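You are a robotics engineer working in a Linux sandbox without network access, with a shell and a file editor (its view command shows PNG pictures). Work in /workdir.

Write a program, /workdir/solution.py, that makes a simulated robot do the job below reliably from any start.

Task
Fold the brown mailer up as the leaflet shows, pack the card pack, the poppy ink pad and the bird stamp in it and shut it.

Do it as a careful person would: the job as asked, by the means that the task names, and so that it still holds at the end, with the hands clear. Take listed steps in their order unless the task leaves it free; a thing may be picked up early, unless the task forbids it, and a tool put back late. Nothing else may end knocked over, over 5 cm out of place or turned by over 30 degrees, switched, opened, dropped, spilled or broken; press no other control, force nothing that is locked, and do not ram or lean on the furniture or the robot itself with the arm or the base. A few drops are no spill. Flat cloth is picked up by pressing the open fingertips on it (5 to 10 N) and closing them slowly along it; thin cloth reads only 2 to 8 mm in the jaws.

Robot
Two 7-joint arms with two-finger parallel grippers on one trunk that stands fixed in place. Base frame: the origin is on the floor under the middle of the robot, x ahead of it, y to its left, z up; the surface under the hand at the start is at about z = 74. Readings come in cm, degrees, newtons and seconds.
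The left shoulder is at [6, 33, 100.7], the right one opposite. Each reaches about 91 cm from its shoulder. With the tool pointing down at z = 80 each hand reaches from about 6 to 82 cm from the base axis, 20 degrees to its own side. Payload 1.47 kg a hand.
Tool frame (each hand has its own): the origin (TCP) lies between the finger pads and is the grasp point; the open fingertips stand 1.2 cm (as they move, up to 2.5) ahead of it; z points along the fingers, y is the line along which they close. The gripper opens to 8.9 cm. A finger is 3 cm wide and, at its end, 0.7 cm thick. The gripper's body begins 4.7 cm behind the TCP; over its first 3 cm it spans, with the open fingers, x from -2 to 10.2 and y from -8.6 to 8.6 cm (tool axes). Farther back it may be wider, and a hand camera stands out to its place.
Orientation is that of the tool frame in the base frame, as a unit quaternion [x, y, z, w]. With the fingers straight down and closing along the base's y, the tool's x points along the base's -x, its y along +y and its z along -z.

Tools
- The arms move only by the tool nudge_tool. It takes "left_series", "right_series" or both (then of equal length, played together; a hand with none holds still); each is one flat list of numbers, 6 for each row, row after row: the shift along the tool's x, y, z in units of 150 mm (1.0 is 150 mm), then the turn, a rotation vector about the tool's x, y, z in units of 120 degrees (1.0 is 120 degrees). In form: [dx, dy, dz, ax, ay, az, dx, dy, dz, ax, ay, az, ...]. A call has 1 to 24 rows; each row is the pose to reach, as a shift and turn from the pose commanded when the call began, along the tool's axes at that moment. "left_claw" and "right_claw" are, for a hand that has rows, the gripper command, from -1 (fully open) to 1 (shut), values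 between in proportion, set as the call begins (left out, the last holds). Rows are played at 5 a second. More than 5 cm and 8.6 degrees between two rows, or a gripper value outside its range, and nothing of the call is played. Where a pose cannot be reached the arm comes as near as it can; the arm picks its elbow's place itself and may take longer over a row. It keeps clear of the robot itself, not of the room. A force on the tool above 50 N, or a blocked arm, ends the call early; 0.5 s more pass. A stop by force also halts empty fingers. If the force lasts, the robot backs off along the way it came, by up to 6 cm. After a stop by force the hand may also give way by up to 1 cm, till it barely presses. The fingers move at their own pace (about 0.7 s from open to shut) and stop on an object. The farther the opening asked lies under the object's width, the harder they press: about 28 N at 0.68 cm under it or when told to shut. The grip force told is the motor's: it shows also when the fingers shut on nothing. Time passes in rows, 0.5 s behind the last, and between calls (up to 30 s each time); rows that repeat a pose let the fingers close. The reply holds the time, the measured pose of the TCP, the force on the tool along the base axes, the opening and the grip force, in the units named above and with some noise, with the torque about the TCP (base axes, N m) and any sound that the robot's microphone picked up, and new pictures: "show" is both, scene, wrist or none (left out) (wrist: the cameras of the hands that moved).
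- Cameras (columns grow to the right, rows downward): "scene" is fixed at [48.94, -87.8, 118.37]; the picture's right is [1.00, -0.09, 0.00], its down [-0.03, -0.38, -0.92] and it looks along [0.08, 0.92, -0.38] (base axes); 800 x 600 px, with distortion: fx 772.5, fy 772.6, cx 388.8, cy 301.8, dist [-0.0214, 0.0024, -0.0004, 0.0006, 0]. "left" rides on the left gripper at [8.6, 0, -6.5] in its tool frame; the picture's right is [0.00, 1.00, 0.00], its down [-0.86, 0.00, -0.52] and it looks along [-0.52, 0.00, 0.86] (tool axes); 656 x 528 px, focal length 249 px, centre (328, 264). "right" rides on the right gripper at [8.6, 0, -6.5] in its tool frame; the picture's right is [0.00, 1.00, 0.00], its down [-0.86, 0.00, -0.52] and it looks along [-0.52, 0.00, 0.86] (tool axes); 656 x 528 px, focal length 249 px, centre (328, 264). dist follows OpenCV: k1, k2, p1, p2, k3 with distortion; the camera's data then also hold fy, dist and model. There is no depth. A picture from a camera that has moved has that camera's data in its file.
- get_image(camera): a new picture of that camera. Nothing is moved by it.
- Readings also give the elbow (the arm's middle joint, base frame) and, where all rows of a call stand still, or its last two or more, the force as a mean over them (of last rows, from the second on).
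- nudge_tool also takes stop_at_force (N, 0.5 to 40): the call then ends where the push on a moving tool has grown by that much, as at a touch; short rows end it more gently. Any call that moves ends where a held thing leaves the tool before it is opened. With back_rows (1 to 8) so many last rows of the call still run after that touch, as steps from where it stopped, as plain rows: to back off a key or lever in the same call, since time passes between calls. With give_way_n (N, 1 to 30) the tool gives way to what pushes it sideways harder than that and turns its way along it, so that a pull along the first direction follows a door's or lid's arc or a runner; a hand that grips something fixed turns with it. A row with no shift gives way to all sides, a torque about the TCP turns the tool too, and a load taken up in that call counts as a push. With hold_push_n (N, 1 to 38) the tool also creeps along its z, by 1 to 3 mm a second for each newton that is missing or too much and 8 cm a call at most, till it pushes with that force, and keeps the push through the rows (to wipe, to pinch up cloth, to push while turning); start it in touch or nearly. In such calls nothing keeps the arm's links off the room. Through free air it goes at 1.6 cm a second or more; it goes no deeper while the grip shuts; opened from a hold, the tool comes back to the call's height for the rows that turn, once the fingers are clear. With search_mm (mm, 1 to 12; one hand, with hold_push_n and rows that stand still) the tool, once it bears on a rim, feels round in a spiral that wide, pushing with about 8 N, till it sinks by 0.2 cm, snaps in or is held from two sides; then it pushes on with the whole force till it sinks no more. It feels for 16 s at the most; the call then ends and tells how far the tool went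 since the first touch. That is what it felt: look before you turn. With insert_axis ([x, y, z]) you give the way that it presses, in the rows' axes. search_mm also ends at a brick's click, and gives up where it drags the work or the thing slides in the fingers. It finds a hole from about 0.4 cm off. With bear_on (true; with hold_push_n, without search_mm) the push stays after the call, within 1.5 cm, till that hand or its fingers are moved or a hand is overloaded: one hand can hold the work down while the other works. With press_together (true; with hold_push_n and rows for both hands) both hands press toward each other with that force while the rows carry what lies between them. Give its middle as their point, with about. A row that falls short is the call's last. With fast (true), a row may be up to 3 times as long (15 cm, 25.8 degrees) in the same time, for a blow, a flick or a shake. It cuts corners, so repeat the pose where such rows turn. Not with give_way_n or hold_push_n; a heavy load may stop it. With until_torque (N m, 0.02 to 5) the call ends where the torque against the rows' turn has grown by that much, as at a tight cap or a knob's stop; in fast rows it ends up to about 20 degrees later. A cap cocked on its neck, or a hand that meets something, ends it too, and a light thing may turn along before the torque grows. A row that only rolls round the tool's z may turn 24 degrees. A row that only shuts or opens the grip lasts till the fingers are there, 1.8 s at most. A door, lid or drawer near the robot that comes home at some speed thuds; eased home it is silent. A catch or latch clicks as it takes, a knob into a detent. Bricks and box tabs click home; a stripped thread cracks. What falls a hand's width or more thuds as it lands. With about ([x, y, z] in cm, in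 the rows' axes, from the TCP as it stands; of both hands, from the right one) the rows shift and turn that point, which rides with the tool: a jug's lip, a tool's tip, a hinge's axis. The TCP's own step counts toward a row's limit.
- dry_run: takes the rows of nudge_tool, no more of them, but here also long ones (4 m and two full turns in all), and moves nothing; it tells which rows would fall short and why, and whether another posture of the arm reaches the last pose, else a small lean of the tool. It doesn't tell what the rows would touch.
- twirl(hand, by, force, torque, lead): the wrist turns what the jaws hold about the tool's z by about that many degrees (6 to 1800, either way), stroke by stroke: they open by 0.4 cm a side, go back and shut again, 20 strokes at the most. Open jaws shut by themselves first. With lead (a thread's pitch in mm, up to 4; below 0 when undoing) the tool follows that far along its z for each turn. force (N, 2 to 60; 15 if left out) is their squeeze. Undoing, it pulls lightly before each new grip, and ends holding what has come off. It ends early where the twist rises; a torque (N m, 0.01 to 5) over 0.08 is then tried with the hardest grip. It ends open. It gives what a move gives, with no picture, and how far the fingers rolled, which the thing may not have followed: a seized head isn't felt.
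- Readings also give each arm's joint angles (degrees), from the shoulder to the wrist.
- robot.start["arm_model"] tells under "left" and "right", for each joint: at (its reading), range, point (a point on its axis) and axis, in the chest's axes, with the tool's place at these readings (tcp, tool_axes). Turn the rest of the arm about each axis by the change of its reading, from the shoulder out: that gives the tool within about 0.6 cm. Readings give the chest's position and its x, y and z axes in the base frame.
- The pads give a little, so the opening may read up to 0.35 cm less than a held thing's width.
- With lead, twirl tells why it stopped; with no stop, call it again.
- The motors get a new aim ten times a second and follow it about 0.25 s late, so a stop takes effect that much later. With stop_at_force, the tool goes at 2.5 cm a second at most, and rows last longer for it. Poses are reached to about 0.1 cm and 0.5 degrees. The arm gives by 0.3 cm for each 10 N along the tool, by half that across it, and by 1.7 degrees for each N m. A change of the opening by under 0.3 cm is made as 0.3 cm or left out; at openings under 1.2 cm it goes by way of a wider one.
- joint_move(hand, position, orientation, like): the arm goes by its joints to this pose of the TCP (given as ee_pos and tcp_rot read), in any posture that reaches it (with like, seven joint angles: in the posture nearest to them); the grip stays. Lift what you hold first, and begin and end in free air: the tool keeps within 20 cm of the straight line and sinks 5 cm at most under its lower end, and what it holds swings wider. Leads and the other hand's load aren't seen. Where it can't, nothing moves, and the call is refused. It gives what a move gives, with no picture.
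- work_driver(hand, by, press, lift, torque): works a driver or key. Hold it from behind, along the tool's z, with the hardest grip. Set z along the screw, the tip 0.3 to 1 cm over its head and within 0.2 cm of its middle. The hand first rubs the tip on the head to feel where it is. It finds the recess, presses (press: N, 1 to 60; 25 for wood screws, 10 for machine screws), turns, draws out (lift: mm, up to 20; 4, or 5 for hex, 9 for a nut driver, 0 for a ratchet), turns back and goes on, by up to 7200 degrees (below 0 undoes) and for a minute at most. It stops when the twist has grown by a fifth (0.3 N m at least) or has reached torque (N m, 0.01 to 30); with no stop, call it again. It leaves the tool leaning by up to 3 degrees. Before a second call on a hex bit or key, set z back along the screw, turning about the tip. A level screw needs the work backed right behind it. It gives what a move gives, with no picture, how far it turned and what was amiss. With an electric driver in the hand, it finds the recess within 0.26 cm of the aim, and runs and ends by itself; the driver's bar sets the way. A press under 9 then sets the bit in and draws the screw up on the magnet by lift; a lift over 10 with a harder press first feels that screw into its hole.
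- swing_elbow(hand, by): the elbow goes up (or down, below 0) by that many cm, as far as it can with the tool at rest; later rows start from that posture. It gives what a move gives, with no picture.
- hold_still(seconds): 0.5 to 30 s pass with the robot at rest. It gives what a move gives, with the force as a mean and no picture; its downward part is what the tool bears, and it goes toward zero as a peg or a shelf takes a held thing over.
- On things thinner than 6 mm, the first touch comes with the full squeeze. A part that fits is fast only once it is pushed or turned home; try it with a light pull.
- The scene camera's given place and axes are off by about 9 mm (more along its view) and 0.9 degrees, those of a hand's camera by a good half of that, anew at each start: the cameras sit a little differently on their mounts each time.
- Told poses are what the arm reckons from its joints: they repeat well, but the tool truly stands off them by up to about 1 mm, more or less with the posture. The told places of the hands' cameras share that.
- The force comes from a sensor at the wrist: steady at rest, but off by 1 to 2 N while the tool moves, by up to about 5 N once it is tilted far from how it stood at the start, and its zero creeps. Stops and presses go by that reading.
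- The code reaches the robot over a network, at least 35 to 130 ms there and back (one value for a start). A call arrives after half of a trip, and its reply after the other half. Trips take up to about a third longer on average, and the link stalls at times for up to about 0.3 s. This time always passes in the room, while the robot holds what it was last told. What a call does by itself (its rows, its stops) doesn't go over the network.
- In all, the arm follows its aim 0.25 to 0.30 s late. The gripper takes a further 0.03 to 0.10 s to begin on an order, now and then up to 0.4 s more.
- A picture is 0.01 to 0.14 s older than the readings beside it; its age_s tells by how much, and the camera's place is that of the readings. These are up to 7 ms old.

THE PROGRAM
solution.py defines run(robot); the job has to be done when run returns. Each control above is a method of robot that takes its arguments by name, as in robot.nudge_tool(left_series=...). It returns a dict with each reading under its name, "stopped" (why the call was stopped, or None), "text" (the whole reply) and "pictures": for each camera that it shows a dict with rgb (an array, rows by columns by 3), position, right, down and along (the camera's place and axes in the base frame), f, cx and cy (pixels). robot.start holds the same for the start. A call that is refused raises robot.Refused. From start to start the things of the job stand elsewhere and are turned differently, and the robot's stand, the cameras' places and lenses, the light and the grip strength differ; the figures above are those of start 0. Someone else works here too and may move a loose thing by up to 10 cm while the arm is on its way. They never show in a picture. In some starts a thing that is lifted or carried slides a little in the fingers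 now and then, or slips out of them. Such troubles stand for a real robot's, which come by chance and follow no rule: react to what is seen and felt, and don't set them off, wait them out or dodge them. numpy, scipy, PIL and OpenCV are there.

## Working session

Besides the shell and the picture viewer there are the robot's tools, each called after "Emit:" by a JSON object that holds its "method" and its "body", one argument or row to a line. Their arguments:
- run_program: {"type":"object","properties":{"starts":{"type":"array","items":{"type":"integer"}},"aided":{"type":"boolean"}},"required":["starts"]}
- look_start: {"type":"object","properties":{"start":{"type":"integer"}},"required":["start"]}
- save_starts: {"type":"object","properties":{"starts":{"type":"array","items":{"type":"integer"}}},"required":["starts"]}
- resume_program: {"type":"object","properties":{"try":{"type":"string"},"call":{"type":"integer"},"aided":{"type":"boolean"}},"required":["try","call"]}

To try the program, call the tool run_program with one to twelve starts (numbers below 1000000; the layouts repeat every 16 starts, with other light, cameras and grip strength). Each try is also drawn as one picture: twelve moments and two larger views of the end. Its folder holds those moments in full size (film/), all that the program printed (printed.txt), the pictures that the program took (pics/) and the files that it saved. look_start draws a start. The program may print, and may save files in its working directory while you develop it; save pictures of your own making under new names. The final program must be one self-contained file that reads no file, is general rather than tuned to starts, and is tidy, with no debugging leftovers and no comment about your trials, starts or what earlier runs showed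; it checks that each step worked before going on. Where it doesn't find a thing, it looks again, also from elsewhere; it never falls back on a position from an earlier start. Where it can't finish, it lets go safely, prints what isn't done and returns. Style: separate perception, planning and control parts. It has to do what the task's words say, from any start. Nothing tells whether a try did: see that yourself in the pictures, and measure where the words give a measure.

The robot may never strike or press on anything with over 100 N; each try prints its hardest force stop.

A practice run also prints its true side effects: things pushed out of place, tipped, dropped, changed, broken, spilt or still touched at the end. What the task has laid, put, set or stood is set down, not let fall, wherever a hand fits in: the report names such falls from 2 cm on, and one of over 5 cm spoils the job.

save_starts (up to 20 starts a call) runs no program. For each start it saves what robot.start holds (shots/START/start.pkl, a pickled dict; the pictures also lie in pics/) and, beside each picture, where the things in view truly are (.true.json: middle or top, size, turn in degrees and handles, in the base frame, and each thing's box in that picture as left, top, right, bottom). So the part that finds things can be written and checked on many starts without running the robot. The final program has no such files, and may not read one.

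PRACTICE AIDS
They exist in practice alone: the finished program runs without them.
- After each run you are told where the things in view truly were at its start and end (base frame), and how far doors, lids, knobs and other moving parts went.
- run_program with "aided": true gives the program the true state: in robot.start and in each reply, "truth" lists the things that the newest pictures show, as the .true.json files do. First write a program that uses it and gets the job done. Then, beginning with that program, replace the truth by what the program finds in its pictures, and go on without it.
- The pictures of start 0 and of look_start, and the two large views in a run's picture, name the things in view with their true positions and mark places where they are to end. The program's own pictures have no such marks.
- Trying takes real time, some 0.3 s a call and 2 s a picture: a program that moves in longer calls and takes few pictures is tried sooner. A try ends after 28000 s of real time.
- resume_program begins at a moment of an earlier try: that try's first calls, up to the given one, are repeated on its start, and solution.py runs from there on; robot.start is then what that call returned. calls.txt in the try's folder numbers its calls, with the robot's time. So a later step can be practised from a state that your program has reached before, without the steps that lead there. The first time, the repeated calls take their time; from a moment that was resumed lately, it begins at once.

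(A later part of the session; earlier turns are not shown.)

Emit:
{"method": "run_program", "body": {
  "starts": [0,1,7,9,13,15],
  "aided": true
}}

```text
start 0: the program ran to its end; ended at 334 s after 209 calls; force stops 0; side effects: none; picture: runs/048_start0/film.png
truly, at the start (base frame, cm): brown mailer middle [54.5, 7.8, 74.1], turned -60.0 degrees; card pack middle [64.2, -32.7, 75.2], turned -140.0 degrees; brown mailer inside top [54.9, 8.0, 74.3], turned -60.0 degrees; poppy ink pad middle [58.8, -25.5, 75.2], turned -147.0 degrees; bird stamp middle [53.8, -18.6, 75.3], turned -137.0 degrees; brown mailer front wall middle [46.1, 2.9, 74.1], turned to 0.0 degrees (shut 90.0, open 0.0); brown mailer left front ear middle [40.0, 13.5, 74.1], turned to -0.0 degrees (shut 90.0, open 0.0); brown mailer left outer wall middle [47.7, 19.4, 74.1], turned to 0.0 degrees (shut 90.0, open 0.0); brown mailer left wall top middle [45.6, 22.9, 74.1], turned to 0.0 degrees (shut 90.0, open 0.0); brown mailer right front ear middle [52.4, -7.7, 74.1], turned to -0.0 degrees (shut 90.0, open 0.0); brown mailer back wall middle [63.0, 12.8, 74.1], turned to -0.0 degrees (shut 90.0, open 0.0); brown mailer left inner wall middle [43.7, 26.3, 74.1], turned to 0.0 degrees (shut 90.0, open 0.0); brown mailer left back ear middle [56.6, 23.3, 74.1], turned to 0.0 degrees (shut 90.0, open 0.0); brown mailer right outer wall middle [61.3, -3.8, 74.1], turned to 0.0 degrees (shut 90.0, open 0.0); brown mailer right wall top middle [63.4, -7.3, 74.1], turned to 0.0 degrees (shut 90.0, open 0.0); brown mailer right back ear middle [69.1, 2.1, 74.1], turned to 0.0 degrees (shut 90.0, open 0.0)
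truly, at the end (base frame, cm): brown mailer middle [34.5, 23.8, 80.0], turned -85.0 degrees; card pack middle [64.1, -32.7, 75.2], turned -140.0 degrees; poppy ink pad middle [58.7, -25.5, 75.2], turned -147.0 degrees; bird stamp middle [53.7, -18.7, 75.3], turned -137.0 degrees; brown mailer right front ear middle [37.8, 14.4, 84.8], turned to 86.9 degrees (shut 90.0, open 0.0); brown mailer right wall top middle [41.6, 10.0, 81.9], turned to 26.2 degrees (shut 90.0, open 0.0); brown mailer right inner wall middle [43.8, 12.9, 82.7], turned to 63.5 degrees (shut 90.0, open 0.0); brown mailer right outer wall middle [38.4, 12.0, 80.9], turned to 52.0 degrees (shut 90.0, open 0.0); brown mailer left inner wall middle [32.7, 45.1, 80.0], turned to 1.1 degrees (shut 90.0, open 0.0); brown mailer left front ear middle [36.0, 33.9, 84.8], turned to 81.5 degrees (shut 90.0, open 0.0); brown mailer left wall top middle [32.9, 41.2, 80.0], turned to 1.1 degrees (shut 90.0, open 0.0); brown mailer front wall middle [35.8, 23.9, 87.4], turned to 83.0 degrees (shut 90.0, open 0.0); brown mailer left outer wall middle [33.3, 37.2, 80.0], turned to 0.0 degrees (shut 90.0, open 0.0); brown mailer right back ear middle [40.9, 14.2, 76.9], turned to 77.3 degrees (shut 90.0, open 0.0); brown mailer left back ear middle [39.0, 34.7, 76.8], turned to 70.3 degrees (shut 90.0, open 0.0); brown mailer right lid wing middle [50.8, 13.8, 74.5], turned to 7.6 degrees (shut 90.0, open 0.0)
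truly, parts that move: brown mailer front wall turns from 90 (shut) to 0 (open) degrees: 0 at the start, -4.8 to 138.7 on the way, 83 at the end; brown mailer left front ear turns from 90 (shut) to 0 (open) degrees: -0 at the start, -5.8 to 149.7 on the way, 81.5 at the end; brown mailer left outer wall turns from 90 (shut) to 0 (open) degrees: 0 at the start, 0 to 4.5 on the way, 0 at the end; brown mailer left wall top turns from 90 (shut) to 0 (open) degrees: 0 at the start, 0 to 1.1 on the way, 1.1 at the end; brown mailer right front ear turns from 90 (shut) to 0 (open) degrees: -0 at the start, -5.8 to 151.8 on the way, 86.9 at the end; brown mailer back wall turns from 90 (shut) to 0 (open) degrees: -0 at the start, -1.1 to 79.5 on the way, 71.6 at the end; brown mailer left inner wall turns from 90 (shut) to 0 (open) degrees: 0 at the start, 0 to 1.1 on the way, 1.1 at the end; brown mailer left back ear turns from 90 (shut) to 0 (open) degrees: 0 at the start, -8.2 to 134.5 on the way, 70.3 at the end

start 1: the program ran to its end; ended at 551 s after 305 calls; force stops 0; side effects: none; picture: runs/048_start1/film.png
truly, at the start (base frame, cm): brown mailer middle [57.9, 19.8, 74.1], turned -87.0 degrees; card pack middle [71.3, -19.5, 75.2], turned -63.0 degrees; brown mailer inside top [58.3, 19.8, 74.3], turned -87.0 degrees; poppy ink pad middle [63.0, -23.2, 75.2], turned -70.0 degrees; bird stamp middle [55.3, -26.7, 75.3], turned -60.0 degrees; brown mailer front wall middle [48.1, 19.2, 74.1], turned to 0.0 degrees (shut 90.0, open 0.0); brown mailer right front ear middle [48.9, 7.0, 74.1], turned to -0.0 degrees (shut 90.0, open 0.0); brown mailer left front ear middle [47.5, 31.5, 74.1], turned to -0.0 degrees (shut 90.0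, open 0.0); brown mailer right outer wall middle [58.7, 6.3, 74.1], turned to 0.0 degrees (shut 90.0, open 0.0); order tray middle [63.5, -23.0, 74.6], turned -66.0 degrees; brown mailer right wall top middle [58.9, 2.3, 74.1], turned to 0.0 degrees (shut 90.0, open 0.0); brown mailer left outer wall middle [57.1, 33.3, 74.1], turned to 0.0 degrees (shut 90.0, open 0.0); brown mailer right inner wall middle [59.1, -1.6, 74.1], turned to 0.0 degrees (shut 90.0, open 0.0); brown mailer left wall top middle [56.9, 37.2, 74.1], turned to 0.0 degrees (shut 90.0, open 0.0); brown mailer back wall middle [67.7, 20.3, 74.1], turned to -0.0 degrees (shut 90.0, open 0.0); brown mailer right back ear middle [68.2, 8.1, 74.1], turned to 0.0 degrees (shut 90.0, open 0.0)
truly, at the end (base frame, cm): brown mailer middle [45.7, 20.1, 74.1], turned -96.0 degrees; card pack middle [47.5, 20.0, 75.1], turned -6.0 degrees; bird stamp middle [48.6, 19.8, 78.4], turned -6.0 degrees; brown mailer left lid wing middle [48.5, 28.2, 85.8], turned to 95.8 degrees (shut 90.0, open 0.0); brown mailer left wall top middle [46.7, 29.5, 81.5], turned to 87.9 degrees (shut 90.0, open 0.0); brown mailer left back ear middle [50.4, 29.1, 77.9], turned to 89.8 degrees (shut 90.0, open 0.0); brown mailer left outer wall middle [46.7, 29.9, 77.8], turned to 89.6 degrees (shut 90.0, open 0.0); brown mailer lid middle [50.1, 19.6, 86.9], turned to 30.1 degrees (shut 90.0, open 0.0); brown mailer tuck flap middle [44.5, 20.2, 93.0], turned to 54.8 degrees (shut 90.0, open 0.0); order tray middle [63.5, -23.0, 74.6], turned -66.0 degrees; brown mailer right lid wing middle [46.7, 11.2, 85.8], turned to 90.9 degrees (shut 90.0, open 0.0); brown mailer back wall middle [52.2, 19.4, 77.8], turned to 84.0 degrees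 (shut 90.0, open 0.0); brown mailer right wall top middle [44.7, 10.6, 81.5], turned to 85.9 degrees (shut 90.0, open 0.0); brown mailer right back ear middle [48.4, 10.2, 77.9], turned to 89.7 degrees (shut 90.0, open 0.0); brown mailer right outer wall middle [44.7, 10.3, 77.8], turned to 89.6 degrees (shut 90.0, open 0.0); brown mailer right inner wall middle [44.7, 11.0, 77.9], turned to 93.5 degrees (shut 90.0, open 0.0)
truly, parts that move: brown mailer front wall turns from 90 (shut) to 0 (open) degrees: 0 at the start, -5 to 138 on the way, 91 at the end; brown mailer right front ear turns from 90 (shut) to 0 (open) degrees: -0 at the start, -4.8 to 151.5 on the way, 89.6 at the end; brown mailer left front ear turns from 90 (shut) to 0 (open) degrees: -0 at the start, -4.8 to 145.3 on the way, 89.6 at the end; brown mailer right outer wall turns from 90 (shut) to 0 (open) degrees: 0 at the start, 0 to 90.3 on the way, 89.6 at the end; brown mailer right wall top turns from 90 (shut) to 0 (open) degrees: 0 at the start, 0 to 99.6 on the way, 85.9 at the end; brown mailer left outer wall turns from 90 (shut) to 0 (open) degrees: 0 at the start, 0 to 90.3 on the way, 89.6 at the end; brown mailer right inner wall turns from 90 (shut) to 0 (open) degrees: 0 at the start, 0 to 104.1 on the way, 93.5 at the end; brown mailer left wall top turns from 90 (shut) to 0 (open) degrees: 0 at the start, 0 to 98.8 on the way, 87.9 at the end

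start 7: the program ran to its end; ended at 182 s after 128 calls; force stops 0; side effects: none; picture: runs/048_start7/film.png
truly, at the start (base frame, cm): brown mailer middle [56.9, 24.1, 74.1], turned -62.0 degrees; card pack middle [55.0, -13.2, 75.2], turned 25.0 degrees; brown mailer inside top [57.3, 24.3, 74.3], turned -62.0 degrees; poppy ink pad middle [58.3, -21.5, 75.2], turned 18.0 degrees; bird stamp middle [61.5, -29.4, 75.3], turned 28.0 degrees; order tray middle [58.2, -21.1, 74.6], turned 22.0 degrees; brown mailer front wall middle [48.3, 19.6, 74.1], turned to 0.0 degrees (shut 90.0, open 0.0); brown mailer left front ear middle [42.7, 30.5, 74.1], turned to -0.0 degrees (shut 90.0, open 0.0); brown mailer right front ear middle [54.0, 8.8, 74.1], turned to -0.0 degrees (shut 90.0, open 0.0); brown mailer left outer wall middle [50.7, 36.1, 74.1], turned to 0.0 degrees (shut 90.0, open 0.0); brown mailer right outer wall middle [63.2, 12.2, 74.1], turned to 0.0 degrees (shut 90.0, open 0.0); brown mailer left wall top middle [48.8, 39.6, 74.1], turned to 0.0 degrees (shut 90.0, open 0.0); brown mailer right inner wall middle [66.8, 5.2, 74.1], turned to 0.0 degrees (shut 90.0, open 0.0); brown mailer right wall top middle [65.0, 8.6, 74.1], turned to 0.0 degrees (shut 90.0, open 0.0); brown mailer back wall middle [65.6, 28.7, 74.1], turned to -0.0 degrees (shut 90.0, open 0.0); brown mailer left inner wall middle [47.0, 43.1, 74.1], turned to 0.0 degrees (shut 90.0, open 0.0)
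truly, at the end (base frame, cm): brown mailer middle [45.2, 26.9, 74.2], turned -90.0 degrees; card pack middle [55.0, -13.2, 75.2], turned 25.0 degrees; brown mailer inside top [45.6, 26.9, 74.3], turned -90.0 degrees; poppy ink pad middle [58.3, -21.5, 75.2], turned 18.0 degrees; bird stamp middle [61.5, -29.4, 75.3], turned 28.0 degrees; brown mailer right lid wing middle [54.7, 15.6, 87.1], turned to 8.7 degrees (shut 90.0, open 0.0); brown mailer left lid wing middle [55.0, 38.5, 86.9], turned to -2.7 degrees (shut 90.0, open 0.0); brown mailer right front ear middle [38.6, 14.6, 77.6], turned to -0.9 degrees (shut 90.0, open 0.0); brown mailer left front ear middle [38.4, 39.2, 77.6], turned to -0.9 degrees (shut 90.0, open 0.0); brown mailer left inner wall middle [45.0, 48.4, 74.2], turned to -0.0 degrees (shut 90.0, open 0.0); brown mailer right inner wall middle [45.4, 5.5, 74.2], turned to 0.0 degrees (shut 90.0, open 0.0); brown mailer left back ear middle [52.3, 39.3, 77.5], turned to -1.4 degrees (shut 90.0, open 0.0); brown mailer left wall top middle [45.0, 44.4, 74.2], turned to 0.7 degrees (shut 90.0, open 0.0); brown mailer right wall top middle [45.3, 9.5, 74.2], turned to 0.1 degrees (shut 90.0, open 0.0); brown mailer tuck flap middle [57.4, 27.0, 95.9], turned to -0.0 degrees (shut 90.0, open 0.0); brown mailer right back ear middle [52.5, 14.7, 77.5], turned to -1.1 degrees (shut 90.0, open 0.0)
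truly, parts that move: brown mailer front wall turns from 90 (shut) to 0 (open) degrees: 0 at the start, -5.3 to 139.5 on the way, 82.6 at the end; brown mailer left front ear turns from 90 (shut) to 0 (open) degrees: -0 at the start, -6.7 to 2.1 on the way, -0.9 at the end; brown mailer right front ear turns from 90 (shut) to 0 (open) degrees: -0 at the start, -6.7 to 0.2 on the way, -0.9 at the end; brown mailer left outer wall turns from 90 (shut) to 0 (open) degrees: 0 at the start, 0 to 0.4 on the way, -0 at the end; brown mailer right outer wall turns from 90 (shut) to 0 (open) degrees: 0 at the start, 0 to 0 on the way, 0 at the end; brown mailer left wall top turns from 90 (shut) to 0 (open) degrees: 0 at the start, 0 to 0.7 on the way, 0.7 at the end; brown mailer right inner wall turns from 90 (shut) to 0 (open) degrees: 0 at the start, 0 to 0 on the way, 0 at the end; brown mailer right wall top turns from 90 (shut) to 0 (open) degrees: 0 at the start, 0 to 0.2 on the way, 0.1 at the end

start 9: the program ran to its end; ended at 430 s after 296 calls; force stops 0; side effects: none; picture: runs/048_start9/film.png
truly, at the start (base frame, cm): brown mailer middle [52.7, 21.3, 74.1], turned -100.0 degrees; card pack middle [66.3, -16.9, 75.2], turned 72.0 degrees; brown mailer inside top [53.1, 21.2, 74.3], turned -100.0 degrees; poppy ink pad middle [74.8, -20.1, 75.2], turned 65.0 degrees; bird stamp middle [82.7, -23.1, 75.3], turned 75.0 degrees; brown mailer front wall middle [43.0, 23.0, 74.1], turned to 0.0 degrees (shut 90.0, open 0.0); brown mailer right front ear middle [41.0, 10.9, 74.1], turned to -0.0 degrees (shut 90.0, open 0.0); brown mailer right outer wall middle [50.3, 8.0, 74.1], turned to 0.0 degrees (shut 90.0, open 0.0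); brown mailer left front ear middle [45.2, 35.0, 74.1], turned to -0.0 degrees (shut 90.0, open 0.0); brown mailer right wall top middle [49.7, 4.1, 74.1], turned to 0.0 degrees (shut 90.0, open 0.0); brown mailer right inner wall middle [49.0, 0.2, 74.1], turned to 0.0 degrees (shut 90.0, open 0.0); brown mailer left outer wall middle [55.0, 34.6, 74.1], turned to 0.0 degrees (shut 90.0, open 0.0); brown mailer back wall middle [62.3, 19.6, 74.1], turned to -0.0 degrees (shut 90.0, open 0.0); brown mailer right back ear middle [60.1, 7.5, 74.1], turned to 0.0 degrees (shut 90.0, open 0.0); brown mailer left wall top middle [55.7, 38.5, 74.1], turned to 0.0 degrees (shut 90.0, open 0.0); brown mailer left back ear middle [64.3, 31.7, 74.1], turned to 0.0 degrees (shut 90.0, open 0.0)
truly, at the end (base frame, cm): brown mailer middle [50.7, 7.2, 74.1], turned -75.0 degrees; card pack middle [51.4, 8.7, 75.1], turned -161.0 degrees; brown mailer inside top [51.1, 7.3, 74.3], turned -75.0 degrees; poppy ink pad middle [74.8, -20.1, 75.2], turned 65.0 degrees; bird stamp middle [82.7, -23.1, 75.3], turned 75.0 degrees; brown mailer right lid wing middle [60.2, -2.2, 87.4], turned to 5.9 degrees (shut 90.0, open 0.0); brown mailer tuck flap middle [58.2, 9.1, 96.7], turned to -0.1 degrees (shut 90.0, open 0.0); brown mailer right wall top middle [53.1, -2.1, 81.5], turned to 88.8 degrees (shut 90.0, open 0.0); brown mailer right front ear middle [49.6, -3.0, 77.8], turned to 89.5 degrees (shut 90.0, open 0.0); brown mailer left lid wing middle [54.8, 20.0, 87.4], turned to -2.3 degrees (shut 90.0, open 0.0); brown mailer lid middle [57.6, 9.0, 87.4], turned to -0.1 degrees (shut 90.0, open 0.0); brown mailer right outer wall middle [53.2, -2.4, 77.8], turned to 89.6 degrees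 (shut 90.0, open 0.0); brown mailer right inner wall middle [53.0, -1.7, 77.9], turned to 90.7 degrees (shut 90.0, open 0.0); brown mailer right back ear middle [56.6, -1.1, 77.9], turned to 89.5 degrees (shut 90.0, open 0.0); brown mailer front wall middle [44.5, 5.5, 77.8], turned to 86.1 degrees (shut 90.0, open 0.0); brown mailer left wall top middle [48.3, 16.4, 81.4], turned to 90.7 degrees (shut 90.0, open 0.0)
truly, parts that move: brown mailer front wall turns from 90 (shut) to 0 (open) degrees: 0 at the start, -5 to 138.7 on the way, 86.1 at the end; brown mailer right front ear turns from 90 (shut) to 0 (open) degrees: -0 at the start, -5.8 to 150 on the way, 89.5 at the end; brown mailer right outer wall turns from 90 (shut) to 0 (open) degrees: 0 at the start, 0 to 90.3 on the way, 89.6 at the end; brown mailer left front ear turns from 90 (shut) to 0 (open) degrees: -0 at the start, -5.8 to 147.2 on the way, 89.5 at the end; brown mailer right wall top turns from 90 (shut) to 0 (open) degrees: 0 at the start, 0 to 99.6 on the way, 88.8 at the end; brown mailer right inner wall turns from 90 (shut) to 0 (open) degrees: 0 at the start, -0.1 to 104.3 on the way, 90.7 at the end; brown mailer left outer wall turns from 90 (shut) to 0 (open) degrees: 0 at the start, 0 to 90.3 on the way, 89.6 at the end; brown mailer back wall turns from 90 (shut) to 0 (open) degrees: -0 at the start, -1.2 to 87.5 on the way, 85.9 at the end

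start 13: the program ran to its end; ended at 170 s after 128 calls; force stops 0; side effects: none; picture: runs/048_start13/film.png
truly, at the start (base frame, cm): brown mailer middle [56.3, 26.2, 74.1], turned -107.0 degrees; card pack middle [78.4, -11.2, 75.2], turned -94.0 degrees; brown mailer inside top [56.7, 26.1, 74.3], turned -107.0 degrees; poppy ink pad middle [69.5, -10.1, 75.2], turned -101.0 degrees; bird stamp middle [61.0, -9.1, 75.3], turned -91.0 degrees; brown mailer left outer wall middle [60.3, 39.2, 74.1], turned to 0.0 degrees (shut 90.0, open 0.0); brown mailer back wall middle [65.7, 23.4, 74.1], turned to -0.0 degrees (shut 90.0, open 0.0); brown mailer left back ear middle [69.2, 35.2, 74.1], turned to 0.0 degrees (shut 90.0, open 0.0); brown mailer front wall middle [47.0, 29.1, 74.1], turned to 0.0 degrees (shut 90.0, open 0.0); brown mailer left wall top middle [61.4, 43.0, 74.1], turned to 0.0 degrees (shut 90.0, open 0.0); brown mailer left front ear middle [50.7, 40.8, 74.1], turned to -0.0 degrees (shut 90.0, open 0.0); brown mailer left inner wall middle [62.6, 46.7, 74.1], turned to 0.0 degrees (shut 90.0, open 0.0); brown mailer right outer wall middle [52.4, 13.3, 74.1], turned to 0.0 degrees (shut 90.0, open 0.0); brown mailer right back ear middle [62.0, 11.7, 74.1], turned to 0.0 degrees (shut 90.0, open 0.0); brown mailer lid middle [74.9, 20.6, 74.1], turned to -0.0 degrees (shut 90.0, open 0.0); brown mailer left lid wing middle [78.3, 31.5, 74.1], turned to 0.0 degrees (shut 90.0, open 0.0)
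truly, at the end (base frame, cm): brown mailer middle [44.6, 27.1, 74.2], turned -92.0 degrees; card pack middle [78.4, -11.2, 75.2], turned -94.0 degrees; brown mailer inside top [45.0, 27.1, 74.3], turned -92.0 degrees; poppy ink pad middle [69.5, -10.1, 75.2], turned -101.0 degrees; bird stamp middle [61.0, -9.1, 75.3], turned -91.0 degrees; brown mailer right lid wing middle [53.2, 15.4, 87.2], turned to 8.9 degrees (shut 90.0, open 0.0); brown mailer left lid wing middle [54.4, 38.2, 87.1], turned to 0.4 degrees (shut 90.0, open 0.0); brown mailer left front ear middle [38.4, 39.6, 77.6], turned to -0.9 degrees (shut 90.0, open 0.0); brown mailer right front ear middle [37.5, 15.1, 77.6], turned to -0.9 degrees (shut 90.0, open 0.0); brown mailer right inner wall middle [43.9, 5.7, 74.2], turned to -0.0 degrees (shut 90.0, open 0.0); brown mailer left inner wall middle [45.4, 48.5, 74.2], turned to 0.1 degrees (shut 90.0, open 0.0); brown mailer tuck flap middle [56.2, 26.7, 96.1], turned to -0.0 degrees (shut 90.0, open 0.0); brown mailer right back ear middle [51.3, 14.6, 77.5], turned to -1.4 degrees (shut 90.0, open 0.0); brown mailer right wall top middle [44.0, 9.6, 74.2], turned to 0.1 degrees (shut 90.0, open 0.0); brown mailer left wall top middle [45.3, 44.6, 74.2], turned to 0.7 degrees (shut 90.0, open 0.0); brown mailer left back ear middle [52.2, 39.1, 77.5], turned to -1.2 degrees (shut 90.0, open 0.0)
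truly, parts that move: brown mailer left outer wall turns from 90 (shut) to 0 (open) degrees: 0 at the start, 0 to 0.3 on the way, -0 at the end; brown mailer back wall turns from 90 (shut) to 0 (open) degrees: -0 at the start, -1.3 to 117.2 on the way, 75.5 at the end; brown mailer left back ear turns from 90 (shut) to 0 (open) degrees: 0 at the start, -7.2 to 0 on the way, -1.2 at the end; brown mailer front wall turns from 90 (shut) to 0 (open) degrees: 0 at the start, -4.7 to 139.1 on the way, 82.3 at the end; brown mailer left wall top turns from 90 (shut) to 0 (open) degrees: 0 at the start, 0 to 0.7 on the way, 0.7 at the end; brown mailer left front ear turns from 90 (shut) to 0 (open) degrees: -0 at the start, -6.5 to 2.5 on the way, -0.9 at the end; brown mailer left inner wall turns from 90 (shut) to 0 (open) degrees: 0 at the start, 0 to 0.1 on the way, 0.1 at the end; brown mailer right outer wall turns from 90 (shut) to 0 (open) degrees: 0 at the start, 0 to 0 on the way, 0 at the end

start 15: the program ran to its end; ended at 162 s after 120 calls; force stops 0; side effects: none; picture: runs/048_start15/film.png
truly, at the start (base frame, cm): brown mailer middle [53.7, 23.5, 74.1], turned -89.0 degrees; card pack middle [70.5, -16.4, 75.2], turned -80.0 degrees; brown mailer inside top [54.1, 23.5, 74.3], turned -89.0 degrees; poppy ink pad middle [61.6, -17.6, 75.2], turned -87.0 degrees; bird stamp middle [53.2, -18.7, 75.3], turned -77.0 degrees; brown mailer front wall middle [44.0, 23.3, 74.1], turned to 0.0 degrees (shut 90.0, open 0.0); brown mailer left front ear middle [43.9, 35.6, 74.1], turned to -0.0 degrees (shut 90.0, open 0.0); brown mailer left outer wall middle [53.5, 37.0, 74.1], turned to 0.0 degrees (shut 90.0, open 0.0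); brown mailer right front ear middle [44.2, 11.1, 74.1], turned to -0.0 degrees (shut 90.0, open 0.0); brown mailer left wall top middle [53.5, 40.9, 74.1], turned to 0.0 degrees (shut 90.0, open 0.0); brown mailer right outer wall middle [53.9, 10.0, 74.1], turned to 0.0 degrees (shut 90.0, open 0.0); brown mailer back wall middle [63.5, 23.6, 74.1], turned to -0.0 degrees (shut 90.0, open 0.0); order tray middle [62.1, -17.5, 74.6], turned -83.0 degrees; brown mailer left inner wall middle [53.4, 44.9, 74.1], turned to 0.0 degrees (shut 90.0, open 0.0); brown mailer left back ear middle [63.2, 35.9, 74.1], turned to 0.0 degrees (shut 90.0, open 0.0); brown mailer right inner wall middle [54.0, 2.1, 74.1], turned to 0.0 degrees (shut 90.0, open 0.0)
truly, at the end (base frame, cm): brown mailer middle [44.9, 27.2, 74.2], turned -90.0 degrees; card pack middle [70.5, -16.4, 75.2], turned -80.0 degrees; brown mailer inside top [45.3, 27.2, 74.3], turned -90.0 degrees; poppy ink pad middle [61.6, -17.6, 75.2], turned -87.0 degrees; bird stamp middle [53.2, -18.7, 75.3], turned -77.0 degrees; brown mailer right lid wing middle [53.8, 15.7, 87.2], turned to 9.0 degrees (shut 90.0, open 0.0); brown mailer left lid wing middle [54.5, 38.5, 87.0], turned to -2.8 degrees (shut 90.0, open 0.0); brown mailer left front ear middle [38.4, 39.5, 77.6], turned to -1.0 degrees (shut 90.0, open 0.0); brown mailer right front ear middle [38.1, 15.0, 77.6], turned to -1.0 degrees (shut 90.0, open 0.0); brown mailer right inner wall middle [44.7, 5.8, 74.2], turned to 0.0 degrees (shut 90.0, open 0.0); brown mailer left inner wall middle [45.1, 48.6, 74.2], turned to 0.0 degrees (shut 90.0, open 0.0); brown mailer tuck flap middle [56.4, 27.1, 96.1], turned to 0.0 degrees (shut 90.0,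 open 0.0); brown mailer right back ear middle [51.9, 14.8, 77.5], turned to -1.3 degrees (shut 90.0, open 0.0); brown mailer right wall top middle [44.8, 9.7, 74.2], turned to 0.1 degrees (shut 90.0, open 0.0); brown mailer left wall top middle [45.1, 44.7, 74.2], turned to 0.7 degrees (shut 90.0, open 0.0); brown mailer left back ear middle [52.1, 39.4, 77.5], turned to -1.2 degrees (shut 90.0, open 0.0)
truly, parts that move: brown mailer front wall turns from 90 (shut) to 0 (open) degrees: 0 at the start, -5 to 139.1 on the way, 82.4 at the end; brown mailer left front ear turns from 90 (shut) to 0 (open) degrees: -0 at the start, -6.5 to 2.3 on the way, -1 at the end; brown mailer left outer wall turns from 90 (shut) to 0 (open) degrees: 0 at the start, 0 to 0.3 on the way, -0 at the end; brown mailer right front ear turns from 90 (shut) to 0 (open) degrees: -0 at the start, -6.5 to -0 on the way, -1 at the end; brown mailer left wall top turns from 90 (shut) to 0 (open) degrees: 0 at the start, 0 to 0.7 on the way, 0.7 at the end; brown mailer right outer wall turns from 90 (shut) to 0 (open) degrees: 0 at the start, 0 to 0.1 on the way, -0 at the end; brown mailer back wall turns from 90 (shut) to 0 (open) degrees: -0 at the start, -1.3 to 117.5 on the way, 75.5 at the end; brown mailer left inner wall turns from 90 (shut) to 0 (open) degrees: 0 at the start, 0 to 0 on the way, 0 at the end
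```

```bash
cd /workdir; for s in 7 13 15; do echo == $s; cut -c1-250 runs/048_start$s/log.txt | tail -22; done
```

```text
== 7
1:look5 e(0.2,0.1,-1) a0.99  #22 t25 |l[-12.0 -0.4 9.7] F[-0 -0 -1] |r[12.5 0.7 9.8] F[0 1 0] | c=(56.9,24.1,-62,0) pack=(55.0,-13.2,75.2,25,0) pad=(58.3,-21.5,75.2,18,0) stamp=(61.5,-29.4,75.3,28,0)
1:look6 e(0.1,0.0,-0) a1.00  #30 t35 |l[-12.5 -0.9 9.6] F[-0 -0 -1] |r[11.2 -5.4 9.6] F[0 0 0] | c=(50.3,25.4,-79,0)
1:look7 e(0.1,0.1,-0) a1.00  #38 t43 |l[-12.0 0.0 9.7] F[-0 0 -1] |r[12.0 -0.8 9.7] F[-0 1 0] | c=(47.5,25.5,-88,0)
1:look8 e(0.1,0.1,0) a0.95  #47 t56 |l[-0.6 -0.6 0.3] F[-4 -5 25] w8.91 |r[10.9 20.0 4.3] F[1 1 -2] | B=17 lid=6 rw=22 c=(47.1,25.7,-88,0)
1:look9 e(0.2,0.1,0) a0.91  #55 t70 |l[-13.8 -0.6 1.4] F[3 -6 30] w6.15 |r[9.9 19.0 10.7] F[-0 1 0] | B=44 lid=2 rw=9 c=(45.1,26.9,-91,0)
1:look10 e(0.1,0.1,-0) a0.86 B-14 #62 t91 |l[-13.9 -0.6 1.4] F[2 -6 30] w6.12 | B=118 lid=4
2:held #69 t118 |l[-15.2 2.6 1.4] F[3 -5 29] w6.15 |r[-4.8 -3.2 3.0] F[-0 -4 5] | F=140 lfe=-7 rfe=-7 B=74 lw=-3 lid=1 c=(45.2,26.9,-90,0) <row 1 (left hand): held thing left tool; commanded p>
2:look11 LOST #77 t131 | F=83 lfe=-1 rfe=-1 <row 3 (left hand): held thing left tool; commanded p>
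TROUBLE the mailer is not to be seen where it should be [74 -60 -98 109 -18 81 -104] [-35 12 71 134 61 28 -108] ['fold_front_wall', 'look', 'require']
2:ABORT #80 t131 | 
2:free #86 t142 | 
2:look16 LOST #98 t151 | 
2:look17 LOST #98 t151 | 
TROUBLE the mailer is lost from view [71 -61 -90 107 -20 86 -98] [21 -1 10 131 59 42 -102] ['look_around', 'require']
2:ABORT #101 t151 | 
2:free #107 t164 | 
2:look22 LOST #119 t173 | 
2:look23 LOST #119 t173 | 
TROUBLE the mailer is lost from view [72 -60 -90 106 -19 87 -99] [20 -1 12 130 58 43 -101] ['look_around', 'require']
2:ABORT #122 t173 | 
2:free #128 t182 | 
GAVE UP the mailer is lost from view
== 13
1:look5 e(-0.0,-0.0,-0) a1.00  #22 t25 |l[-12.2 0.5 9.6] F[0 0 0] |r[12.2 -0.3 9.6] F[-0 -0 -0] | c=(56.3,26.2,-107,0) pack=(78.4,-11.2,75.2,-94,0) pad=(69.5,-10.1,75.2,-101,0) stamp=(61.0,-9.1,75.3,-91,0)
1:look6 e(0.1,-0.1,-0) a0.99  #30 t35 |l[-11.7 -1.3 9.6] F[-0 -0 0] |r[12.6 -0.5 9.7] F[-0 0 0] | c=(47.8,26.0,-92,0)
1:look7 e(0.0,-0.0,-0) a0.99  #38 t42 |l[-12.1 -0.1 9.6] F[-0 0 -0] |r[12.2 -0.1 9.7] F[-0 0 -0] | c=(47.0,25.6,-90,0)
1:look8 e(-0.1,-0.0,-0) a0.98  #47 t55 |l[-0.9 -0.7 0.2] F[-4 -5 27] w8.92 |r[11.0 19.5 4.2] F[1 -1 -4] | B=18 lid=6 rw=23 c=(46.6,25.7,-89,0)
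1:look9 e(0.1,-0.1,-0) a0.89  #55 t68 |l[-14.1 -0.5 1.4] F[4 -4 32] w6.14 |r[9.9 18.9 10.7] F[-1 -1 -1] | B=44 lid=2 rw=9 c=(44.5,27.1,-92,0)
1:look10 e(0.1,-0.0,0) a0.90 B-12 #62 t88 |l[-14.1 -0.8 1.4] F[4 -3 31] w6.22 | B=117 lid=4 lw=3 c=(44.5,27.1,-93,0)
2:held #69 t112 |l[-15.2 2.3 1.4] F[3 -4 30] w6.25 |r[-4.8 -3.3 3.1] F[-1 -4 5] | B=76 F=139 lfe=-6 lid=1 lw=0 rfe=-6 c=(44.6,27.1,-92,0) <row 1 (left hand): held thing left tool; commanded p>
2:look11 LOST #77 t126 | F=82 lfe=-1 rfe=-1 <row 3 (left hand): held thing left tool; commanded p>
TROUBLE the mailer is not to be seen where it should be [76 -61 -98 107 -18 83 -105] [-3 3 40 136 74 33 -113] ['fold_front_wall', 'look', 'require']
2:ABORT #80 t126 | 
2:free #86 t134 | 
2:look16 LOST #98 t142 | 
2:look17 LOST #98 t142 | 
TROUBLE the mailer is lost from view [70 -61 -90 107 -20 87 -99] [22 -2 10 132 59 42 -101] ['look_around', 'require']
2:ABORT #101 t142 | 
2:free #107 t151 | 
2:look22 LOST #119 t159 | 
2:look23 LOST #119 t159 | 
TROUBLE the mailer is lost from view [70 -59 -90 108 -19 86 -99] [21 -2 11 132 59 41 -101] ['look_around', 'require']
2:ABORT #122 t159 | 
2:free #128 t170 | 
GAVE UP the mailer is lost from view
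== 15
1:look5 e(-0.0,0.1,-0) a1.00  #22 t24 |l[-12.2 0.2 9.7] F[0 0 0] |r[12.1 0.1 9.6] F[0 -0 -0] | c=(53.7,23.5,-89,0) pack=(70.5,-16.4,75.2,-80,0) pad=(61.6,-17.6,75.2,-87,0) stamp=(53.2,-18.7,75.3,-77,0)
1:look6 e(-0.1,0.0,-0) a1.00  #30 t32 |l[-12.1 -0.1 9.7] F[0 0 0] |r[12.1 -0.5 9.6] F[0 0 -1] | c=(47.3,25.5,-89,0)
1:look7 e(-0.2,0.0,-0) a0.84  #39 t44 |l[-1.0 -0.7 0.3] F[-3 -4 26] w8.93 |r[11.1 19.6 4.1] F[1 -1 -3] | B=17 lid=6 rw=23 c=(47.0,25.6,-88,0)
1:look8 e(-0.0,0.2,0) a0.93  #47 t57 |l[-14.0 -0.2 1.4] F[2 -6 33] w6.28 |r[10.1 19.1 10.6] F[-0 1 -1] | B=43 lid=2 rw=9 c=(44.7,27.2,-91,0)
1:look9 e(0.0,0.2,-0) a0.94 B-12 #54 t78 |l[-14.0 -0.2 1.4] F[2 -5 33] w6.28 | B=117 lid=4
2:held #61 t104 |l[-15.2 2.5 1.5] F[3 -4 31] w6.2 |r[-4.8 -3.2 3.1] F[0 -3 4] | F=139 lfe=-6 rfe=-6 B=76 lw=-3 lid=1 c=(44.9,27.2,-90,0) <row 1 (left hand): held thing left tool; commanded p>
2:look10 LOST #69 t117 | F=82 lfe=-1 rfe=-1 <row 3 (left hand): held thing left tool; commanded p>
TROUBLE the mailer is not to be seen where it should be [74 -61 -98 109 -18 82 -104] [-36 13 73 135 62 27 -108] ['fold_front_wall', 'look', 'require']
2:ABORT #72 t117 | 
2:free #78 t128 | 
2:look15 LOST #90 t136 | 
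2:look16 LOST #90 t136 | 
TROUBLE the mailer is lost from view [71 -61 -90 106 -20 88 -98] [22 -1 10 131 59 42 -101] ['look_around', 'require']
2:ABORT #93 t136 | 
2:free #99 t145 | 
2:look21 LOST #111 t153 | 
2:look22 LOST #111 t153 | 
TROUBLE the mailer is lost from view [71 -60 -90 106 -20 87 -99] [21 -1 11 131 59 42 -101] ['look_around', 'require']
2:ABORT #114 t153 | 
2:free #120 t162 | 
GAVE UP the mailer is lost from view
```

View /workdir/runs/048_start7/film.png

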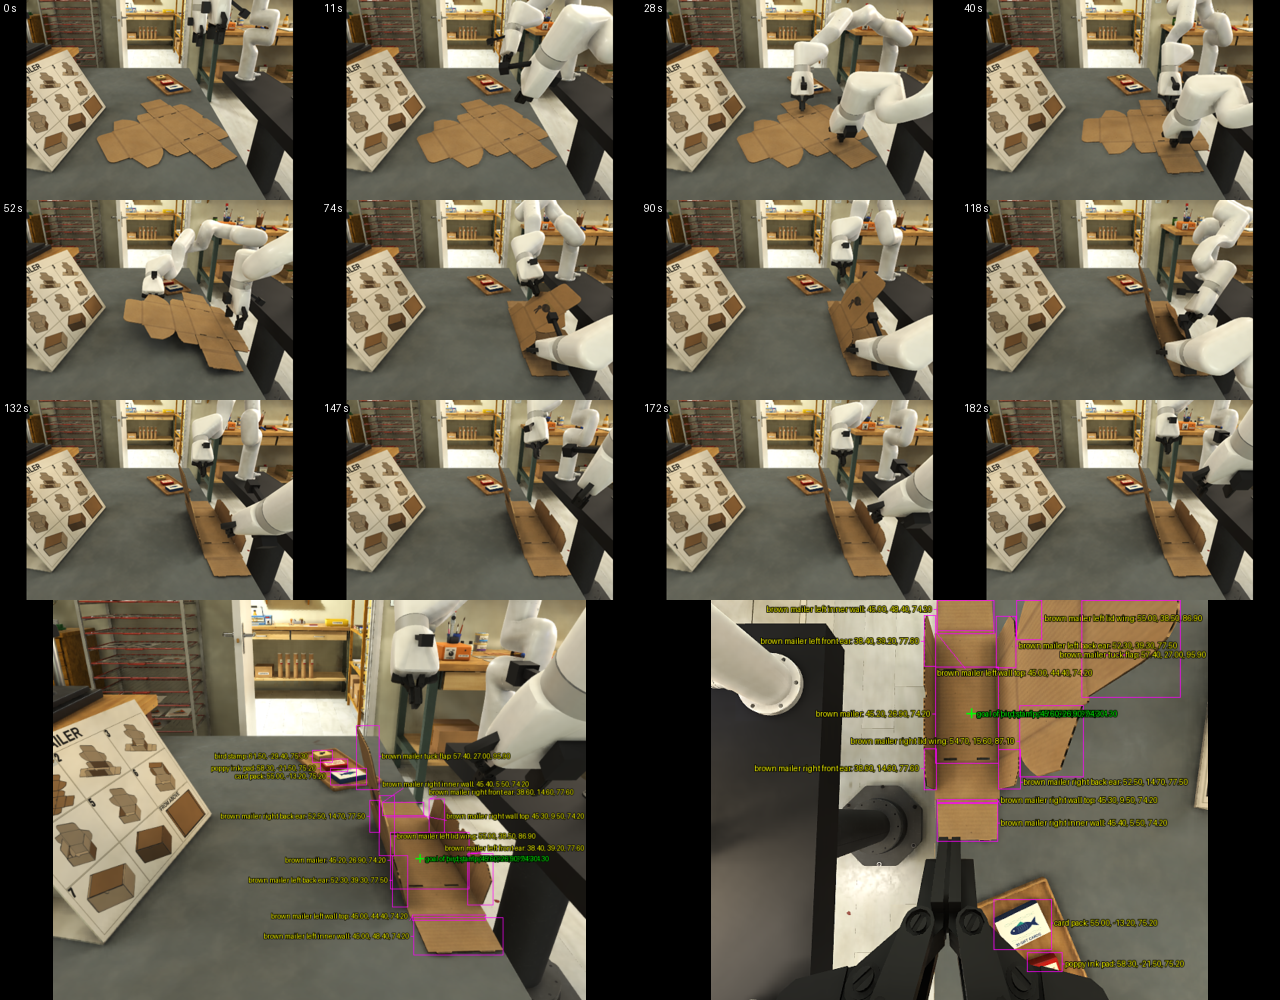

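```bash
cd /workdir && for s in 0 9; do echo == $s; cut -c1-230 runs/048_start$s/log.txt | grep -v '^1:look[5-8]' ; done
```

```text
== 0
1:look9 e(0.1,0.3,1) a0.82  #56 t76 |l[-14.1 -0.5 1.4] F[3 -6 33] w6.21 |r[10.4 18.6 10.6] F[-0 0 -0] | B=44 lid=2 rw=8 c=(45.0,27.2,-91,0)
1:look10 e(0.0,-0.1,-0) a0.98  #63 t97 |l[-14.1 -0.5 1.4] F[3 -4 33] w6.16 | B=76
2:held #70 t124 |l[-15.3 2.0 1.4] F[4 -4 32] w6.21 |r[-4.8 -3.5 3.1] F[0 -4 4] | F=139 lfe=-6 rfe=-6 c=(45.2,27.2,-91,0) <row 1 (left hand): held thing left tool; commanded p>
2:look11 e(0.0,-0.2,0) a0.99  #78 t138 | F=82 lfe=-1 rfe=-1 <row 3 (left hand): held thing left tool; commanded p>
3:look12 e(0.0,-0.2,0) a0.99  #81 t139 | 
3:look13 e(-0.0,-0.1,-0) a0.97  #88 t147 |l[-4.4 -6.1 3.8] F[1 -1 6] w0.27 | F=90 B=73 c=(45.0,27.3,-91,0)
3:look14 e(0.2,-0.0,-0) a0.99  #98 t170 |l[-4.4 -6.1 3.8] F[-1 0 6] w0.27 | rfe=87 rbe=77
4:look15 e(0.0,-0.1,-0) a1.00  #103 t176 | F=82
4:look16 e(-0.1,-0.4,-1) a0.99  #110 t184 |r[4.4 -6.3 3.8] F[-0 0 3] w0.27 | F=90 B=70 c=(45.2,27.2,-91,0)
4:look17 e(-0.2,-0.3,-1) a0.99  #120 t204 |r[4.3 -6.3 3.6] F[0 0 3] w0.27 | lfe=85 lbe=75
5:look18 e(0.1,-0.1,-0) a0.93 lbe+20 #136 t231 |l[-10.0 -0.6 1.7] F[-0 0 0] w0.27 | F=82 B=76 lbe=70 c=(44.4,26.8,-97,0)
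5:seated #139 t236 |l[-10.1 -0.6 1.7] F[-1 0 -0] w0.27 | B=72 ro=16 rt=7 ri=7 c=(44.2,26.7,-98,0)
5:look19 e(0.1,-0.1,-0) a0.84 B+4 lbe+20 rt+3 #143 t241 |l[-10.1 -0.6 1.7] F[-1 0 1] w0.32 |r[10.7 -0.3 9.6] F[1 -0 -0] | rfe=89 ro=88 rt=4 rbe=89 ri=4
5:screwed #147 t245 |l[-10.1 -0.5 1.4] F[-2 1 5] w0.32 |r[10.7 -0.3 9.7] F[1 0 0] | F=86
5:creased #148 t248 |l[-10.1 -0.5 1.4] F[-3 -1 4] w0.32 |r[7.2 -0.2 7.8] F[4 1 12] | rfe=128 ro=92 rt=50 rbe=103 ri=45 c=(44.0,26.9,-99,0)
5:closed #155 t262 |l[-10.6 -0.5 1.3] F[7 1 2] w0.41 |r[7.1 -0.4 4.0] F[-11 -0 18] w6.37 | lfe=79 rfe=90 B=70 ro=90 rt=21 rbe=89 ri=108 c=(43.8,25.8,-99,0)
TROUBLE the right side wall did not roll over the ears [90 -73 -92 138 -80 77 -135] [60 40 -6 90 2 47 -118] ['fold_right_side', 'roll_side', 'require']
5:ABORT #158 t262 |l[-10.6 -0.5 1.3] F[7 1 2] w0.41 |r[7.1 -0.4 4.0] F[-11 -0 18] w6.37 | 
5:free #167 t282 | F=83 lfe=82 rfe=87 ro=52 rt=26 rbe=77 lid=0 ri=64 c=(34.5,23.8,-85,72) <row 8 (right hand): held thing left tool; commanded >
5:look24 LOST #179 t291 | 
5:look25 LOST #179 t291 | 
TROUBLE the mailer is lost from view [69 -61 -89 108 -20 87 -99] [23 -3 10 133 59 42 -100] ['look_around', 'require']
5:ABORT #182 t291 | 
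5:free #188 t307 | B=72
5:look30 LOST #200 t316 | 
5:look31 LOST #200 t316 | 
TROUBLE the mailer is lost from view [69 -59 -90 109 -19 86 -99] [22 -3 10 133 60 41 -101] ['look_around', 'require']
5:ABORT #203 t316 | 
5:free #209 t334 | 
GAVE UP the mailer is lost from view
== 9
1:look9 e(0.0,-0.0,0) a1.00  #54 t81 |l[-14.1 -0.6 1.4] F[2 -4 31] w6.2 | B=76 lw=-2
2:held #61 t106 |l[-15.3 2.2 1.4] F[3 -6 32] w6.25 |r[-4.8 -3.2 3.1] F[-0 -3 4] | F=139 rfe=-6 lfe=-6 c=(45.0,27.5,-93,0) <row 1 (left hand): held thing left tool; commanded p>
2:look10 e(0.0,-0.0,-1) a1.00  #69 t120 | F=82 rfe=-1 lfe=-1 <row 3 (left hand): held thing left tool; commanded p>
3:look11 e(0.0,-0.0,-1) a1.00  #72 t121 | 
3:look12 e(0.0,0.0,0) a0.96  #79 t129 |l[-4.3 -6.2 3.8] F[1 -2 6] w0.28 | F=90 B=74 c=(45.0,27.6,-94,0)
3:look13 e(-0.0,0.0,0) a0.98  #89 t150 |l[-4.4 -6.2 3.8] F[-0 -0 6] w0.28 | rfe=85 B=72 rbe=78
4:look14 e(0.0,-0.0,0) a0.99  #94 t156 | F=82 c=(45.1,27.8,-94,0)
4:look15 e(-0.1,-0.1,-1) a0.99  #101 t164 |r[4.3 -6.2 3.6] F[0 -0 5] w0.28 | F=90 B=70 c=(44.9,27.6,-93,0)
4:look16 e(-0.1,-0.2,-1) a1.00  #111 t184 |r[4.2 -6.2 3.5] F[2 -1 5] w0.28 | lfe=83 lbe=77 c=(44.9,27.4,-93,0)
5:look17 e(-0.0,-0.0,-0) a0.94  #127 t208 |l[-9.6 -0.4 1.6] F[0 -0 0] w0.33 | F=82 lfe=89 B=83 lbe=89 c=(44.9,27.4,-94,0)
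5:seated #130 t213 |l[-9.6 -0.5 1.6] F[-1 -0 0] w0.33 | ro=14 rt=7 ri=6 c=(45.0,27.4,-94,1)
5:look18 e(0.1,-0.1,-1) a0.80 rt+3 #134 t217 |l[-9.5 -0.4 1.6] F[-1 -1 -1] w0.33 |r[10.7 -0.5 9.5] F[1 0 -0] | rfe=89 ro=89 rt=4 ri=4 rbe=89 c=(44.9,27.5,-94,0)
5:screwed #138 t220 |l[-9.5 -0.3 1.2] F[-1 -1 2] w0.33 |r[10.7 -0.5 9.5] F[1 0 -0] | F=86
5:creased #139 t223 |l[-9.4 -0.3 1.2] F[-2 1 2] w0.33 |r[7.3 -0.6 7.1] F[-0 0 3] | rt=99 ri=8
5:closed #146 t235 |l[-9.5 -0.2 1.2] F[-0 2 2] w0.28 |r[9.5 -1.0 1.8] F[-1 -1 5] w0.95 | rt=77 ri=103 B=87 c=(45.0,27.5,-93,0)
5:palm #148 t239 |l[-9.5 -0.2 1.2] F[-0 1 2] w0.28 |r[9.4 -1.0 0.6] F[5 -3 16] w1.25 | rt=86 ri=93 <heard: click, click>
6:look19 e(0.0,0.0,0) a0.73 lbe-3 #156 t248 |r[9.5 -0.7 1.5] F[-0 -1 3] w0.93 | lfe=83 lbe=77 c=(45.0,27.4,-95,0)
6:seated #159 t253 |r[9.5 -0.7 1.5] F[2 -2 6] w0.93 | lo=14 lt=7 li=6 c=(45.0,27.3,-95,1)
6:look20 e(-0.1,-0.1,0) a0.70  #163 t257 |l[-10.7 -0.7 9.5] F[-1 0 -0] |r[9.6 -0.8 1.5] F[1 -1 3] w0.93 | lfe=89 lo=88 lt=4 lbe=89 li=3 c=(45.1,27.3,-95,0)
6:creased #164 t260 |l[-7.4 -0.5 7.0] F[-1 -1 6] |r[9.6 -0.7 1.5] F[3 -0 4] w0.93 | lo=90 lt=100 li=10
6:closed #171 t270 |l[-9.6 -0.6 1.8] F[2 -0 7] w0.93 |r[9.5 -0.8 1.4] F[-1 0 1] w0.93 | lt=71 li=109
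6:palm #173 t274 |l[-9.5 -0.7 0.5] F[-0 -9 26] w1.25 |r[9.6 -0.8 1.4] F[-2 2 0] w0.93 | lt=92 li=89 <heard: click, click>
7:look21 e(-0.0,-0.1,0) a0.71  #179 t281 |r[9.5 -0.8 1.4] F[0 -1 1] w0.93 | 
7:look22 e(-0.1,-0.0,0) a1.00  #186 t291 | c=(49.7,15.0,-90,0)
8:find23 e(0.2,0.0,0) #189 t296 | 
8:find24 e(0.0,0.1,0) #192 t300 | 
8:carried #197 t312 |r[0.0 0.6 10.8] F[-0 0 -0] w5.47 | pack=(50.3,15.0,84.4,-180,0)
8:find25 LOST #203 t318 |r[0.0 0.5 10.7] F[0 -0 -0] w6.45 | pack=(50.3,15.1,75.1,-180,0) <row 5 (right hand): force on tool changed by as much as >
TROUBLE the card pack does not lie in the box [80 -67 -92 120 -24 69 -87] [8 3 18 125 -1 52 -154] ['pack', 'require']
8:ABORT #207 t320 | 
8:free #213 t329 | 
8:look30 e(-0.1,-0.0,0) a1.00  #225 t337 | 
8:look31 e(-0.1,-0.0,0) a1.00  #225 t337 | 
8:find32 LOST #229 t343 | 
8:find33 LOST #232 t346 | 
8:find34 LOST #235 t348 | 
8:find35 LOST #238 t351 | 
TROUBLE the card pack was not found [80 -64 -93 120 -22 68 -89] [-14 -29 -1 154 11 31 -23] ['pack', 'pick', 'search']
8:ABORT #241 t351 | 
8:free #247 t360 | 
8:look40 e(-0.0,-0.0,0) a1.00  #259 t369 | 
8:look41 e(-0.0,-0.0,0) a1.00  #259 t369 | 
8:find42 LOST #263 t375 | 
8:find43 LOST #266 t377 | 
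8:find44 e(0.1,-0.4,-1) #269 t380 | 
8:find45 LOST #272 t386 |r[0.3 0.7 7.8] F[-0 -1 -0] w7.33 | 
8:find46 LOST #275 t391 | lid=-2 rw=6 c=(50.9,14.1,-84,0) pack=(51.4,14.3,75.1,-174,0)
8:find47 LOST #278 t394 | 
8:find48 e(-0.0,1.2,-1) #281 t398 | 
8:carried #285 t415 |r[-7.7 1.3 10.0] F[-0 -0 -0] w5.05 | rt=89 ri=91 lid=0 c=(50.7,7.2,-75,0) pack=(51.3,8.7,75.1,-161,0) <row 3 (right hand): force on tool changed by as much as >
TROUBLE the card pack slipped out [80 -62 -93 121 -20 67 -91] [24 48 36 73 -28 69 -119] ['pack', 'require']
8:ABORT #288 t415 |r[-7.7 1.3 10.0] F[-0 -0 -0] w5.05 | 
8:free #296 t430 |r[13.0 -6.6 25.3] F[-0 -0 -1] w6.08 |  <row 12 (right hand): force on tool changed by as much as>
GAVE UP the card pack slipped out
```

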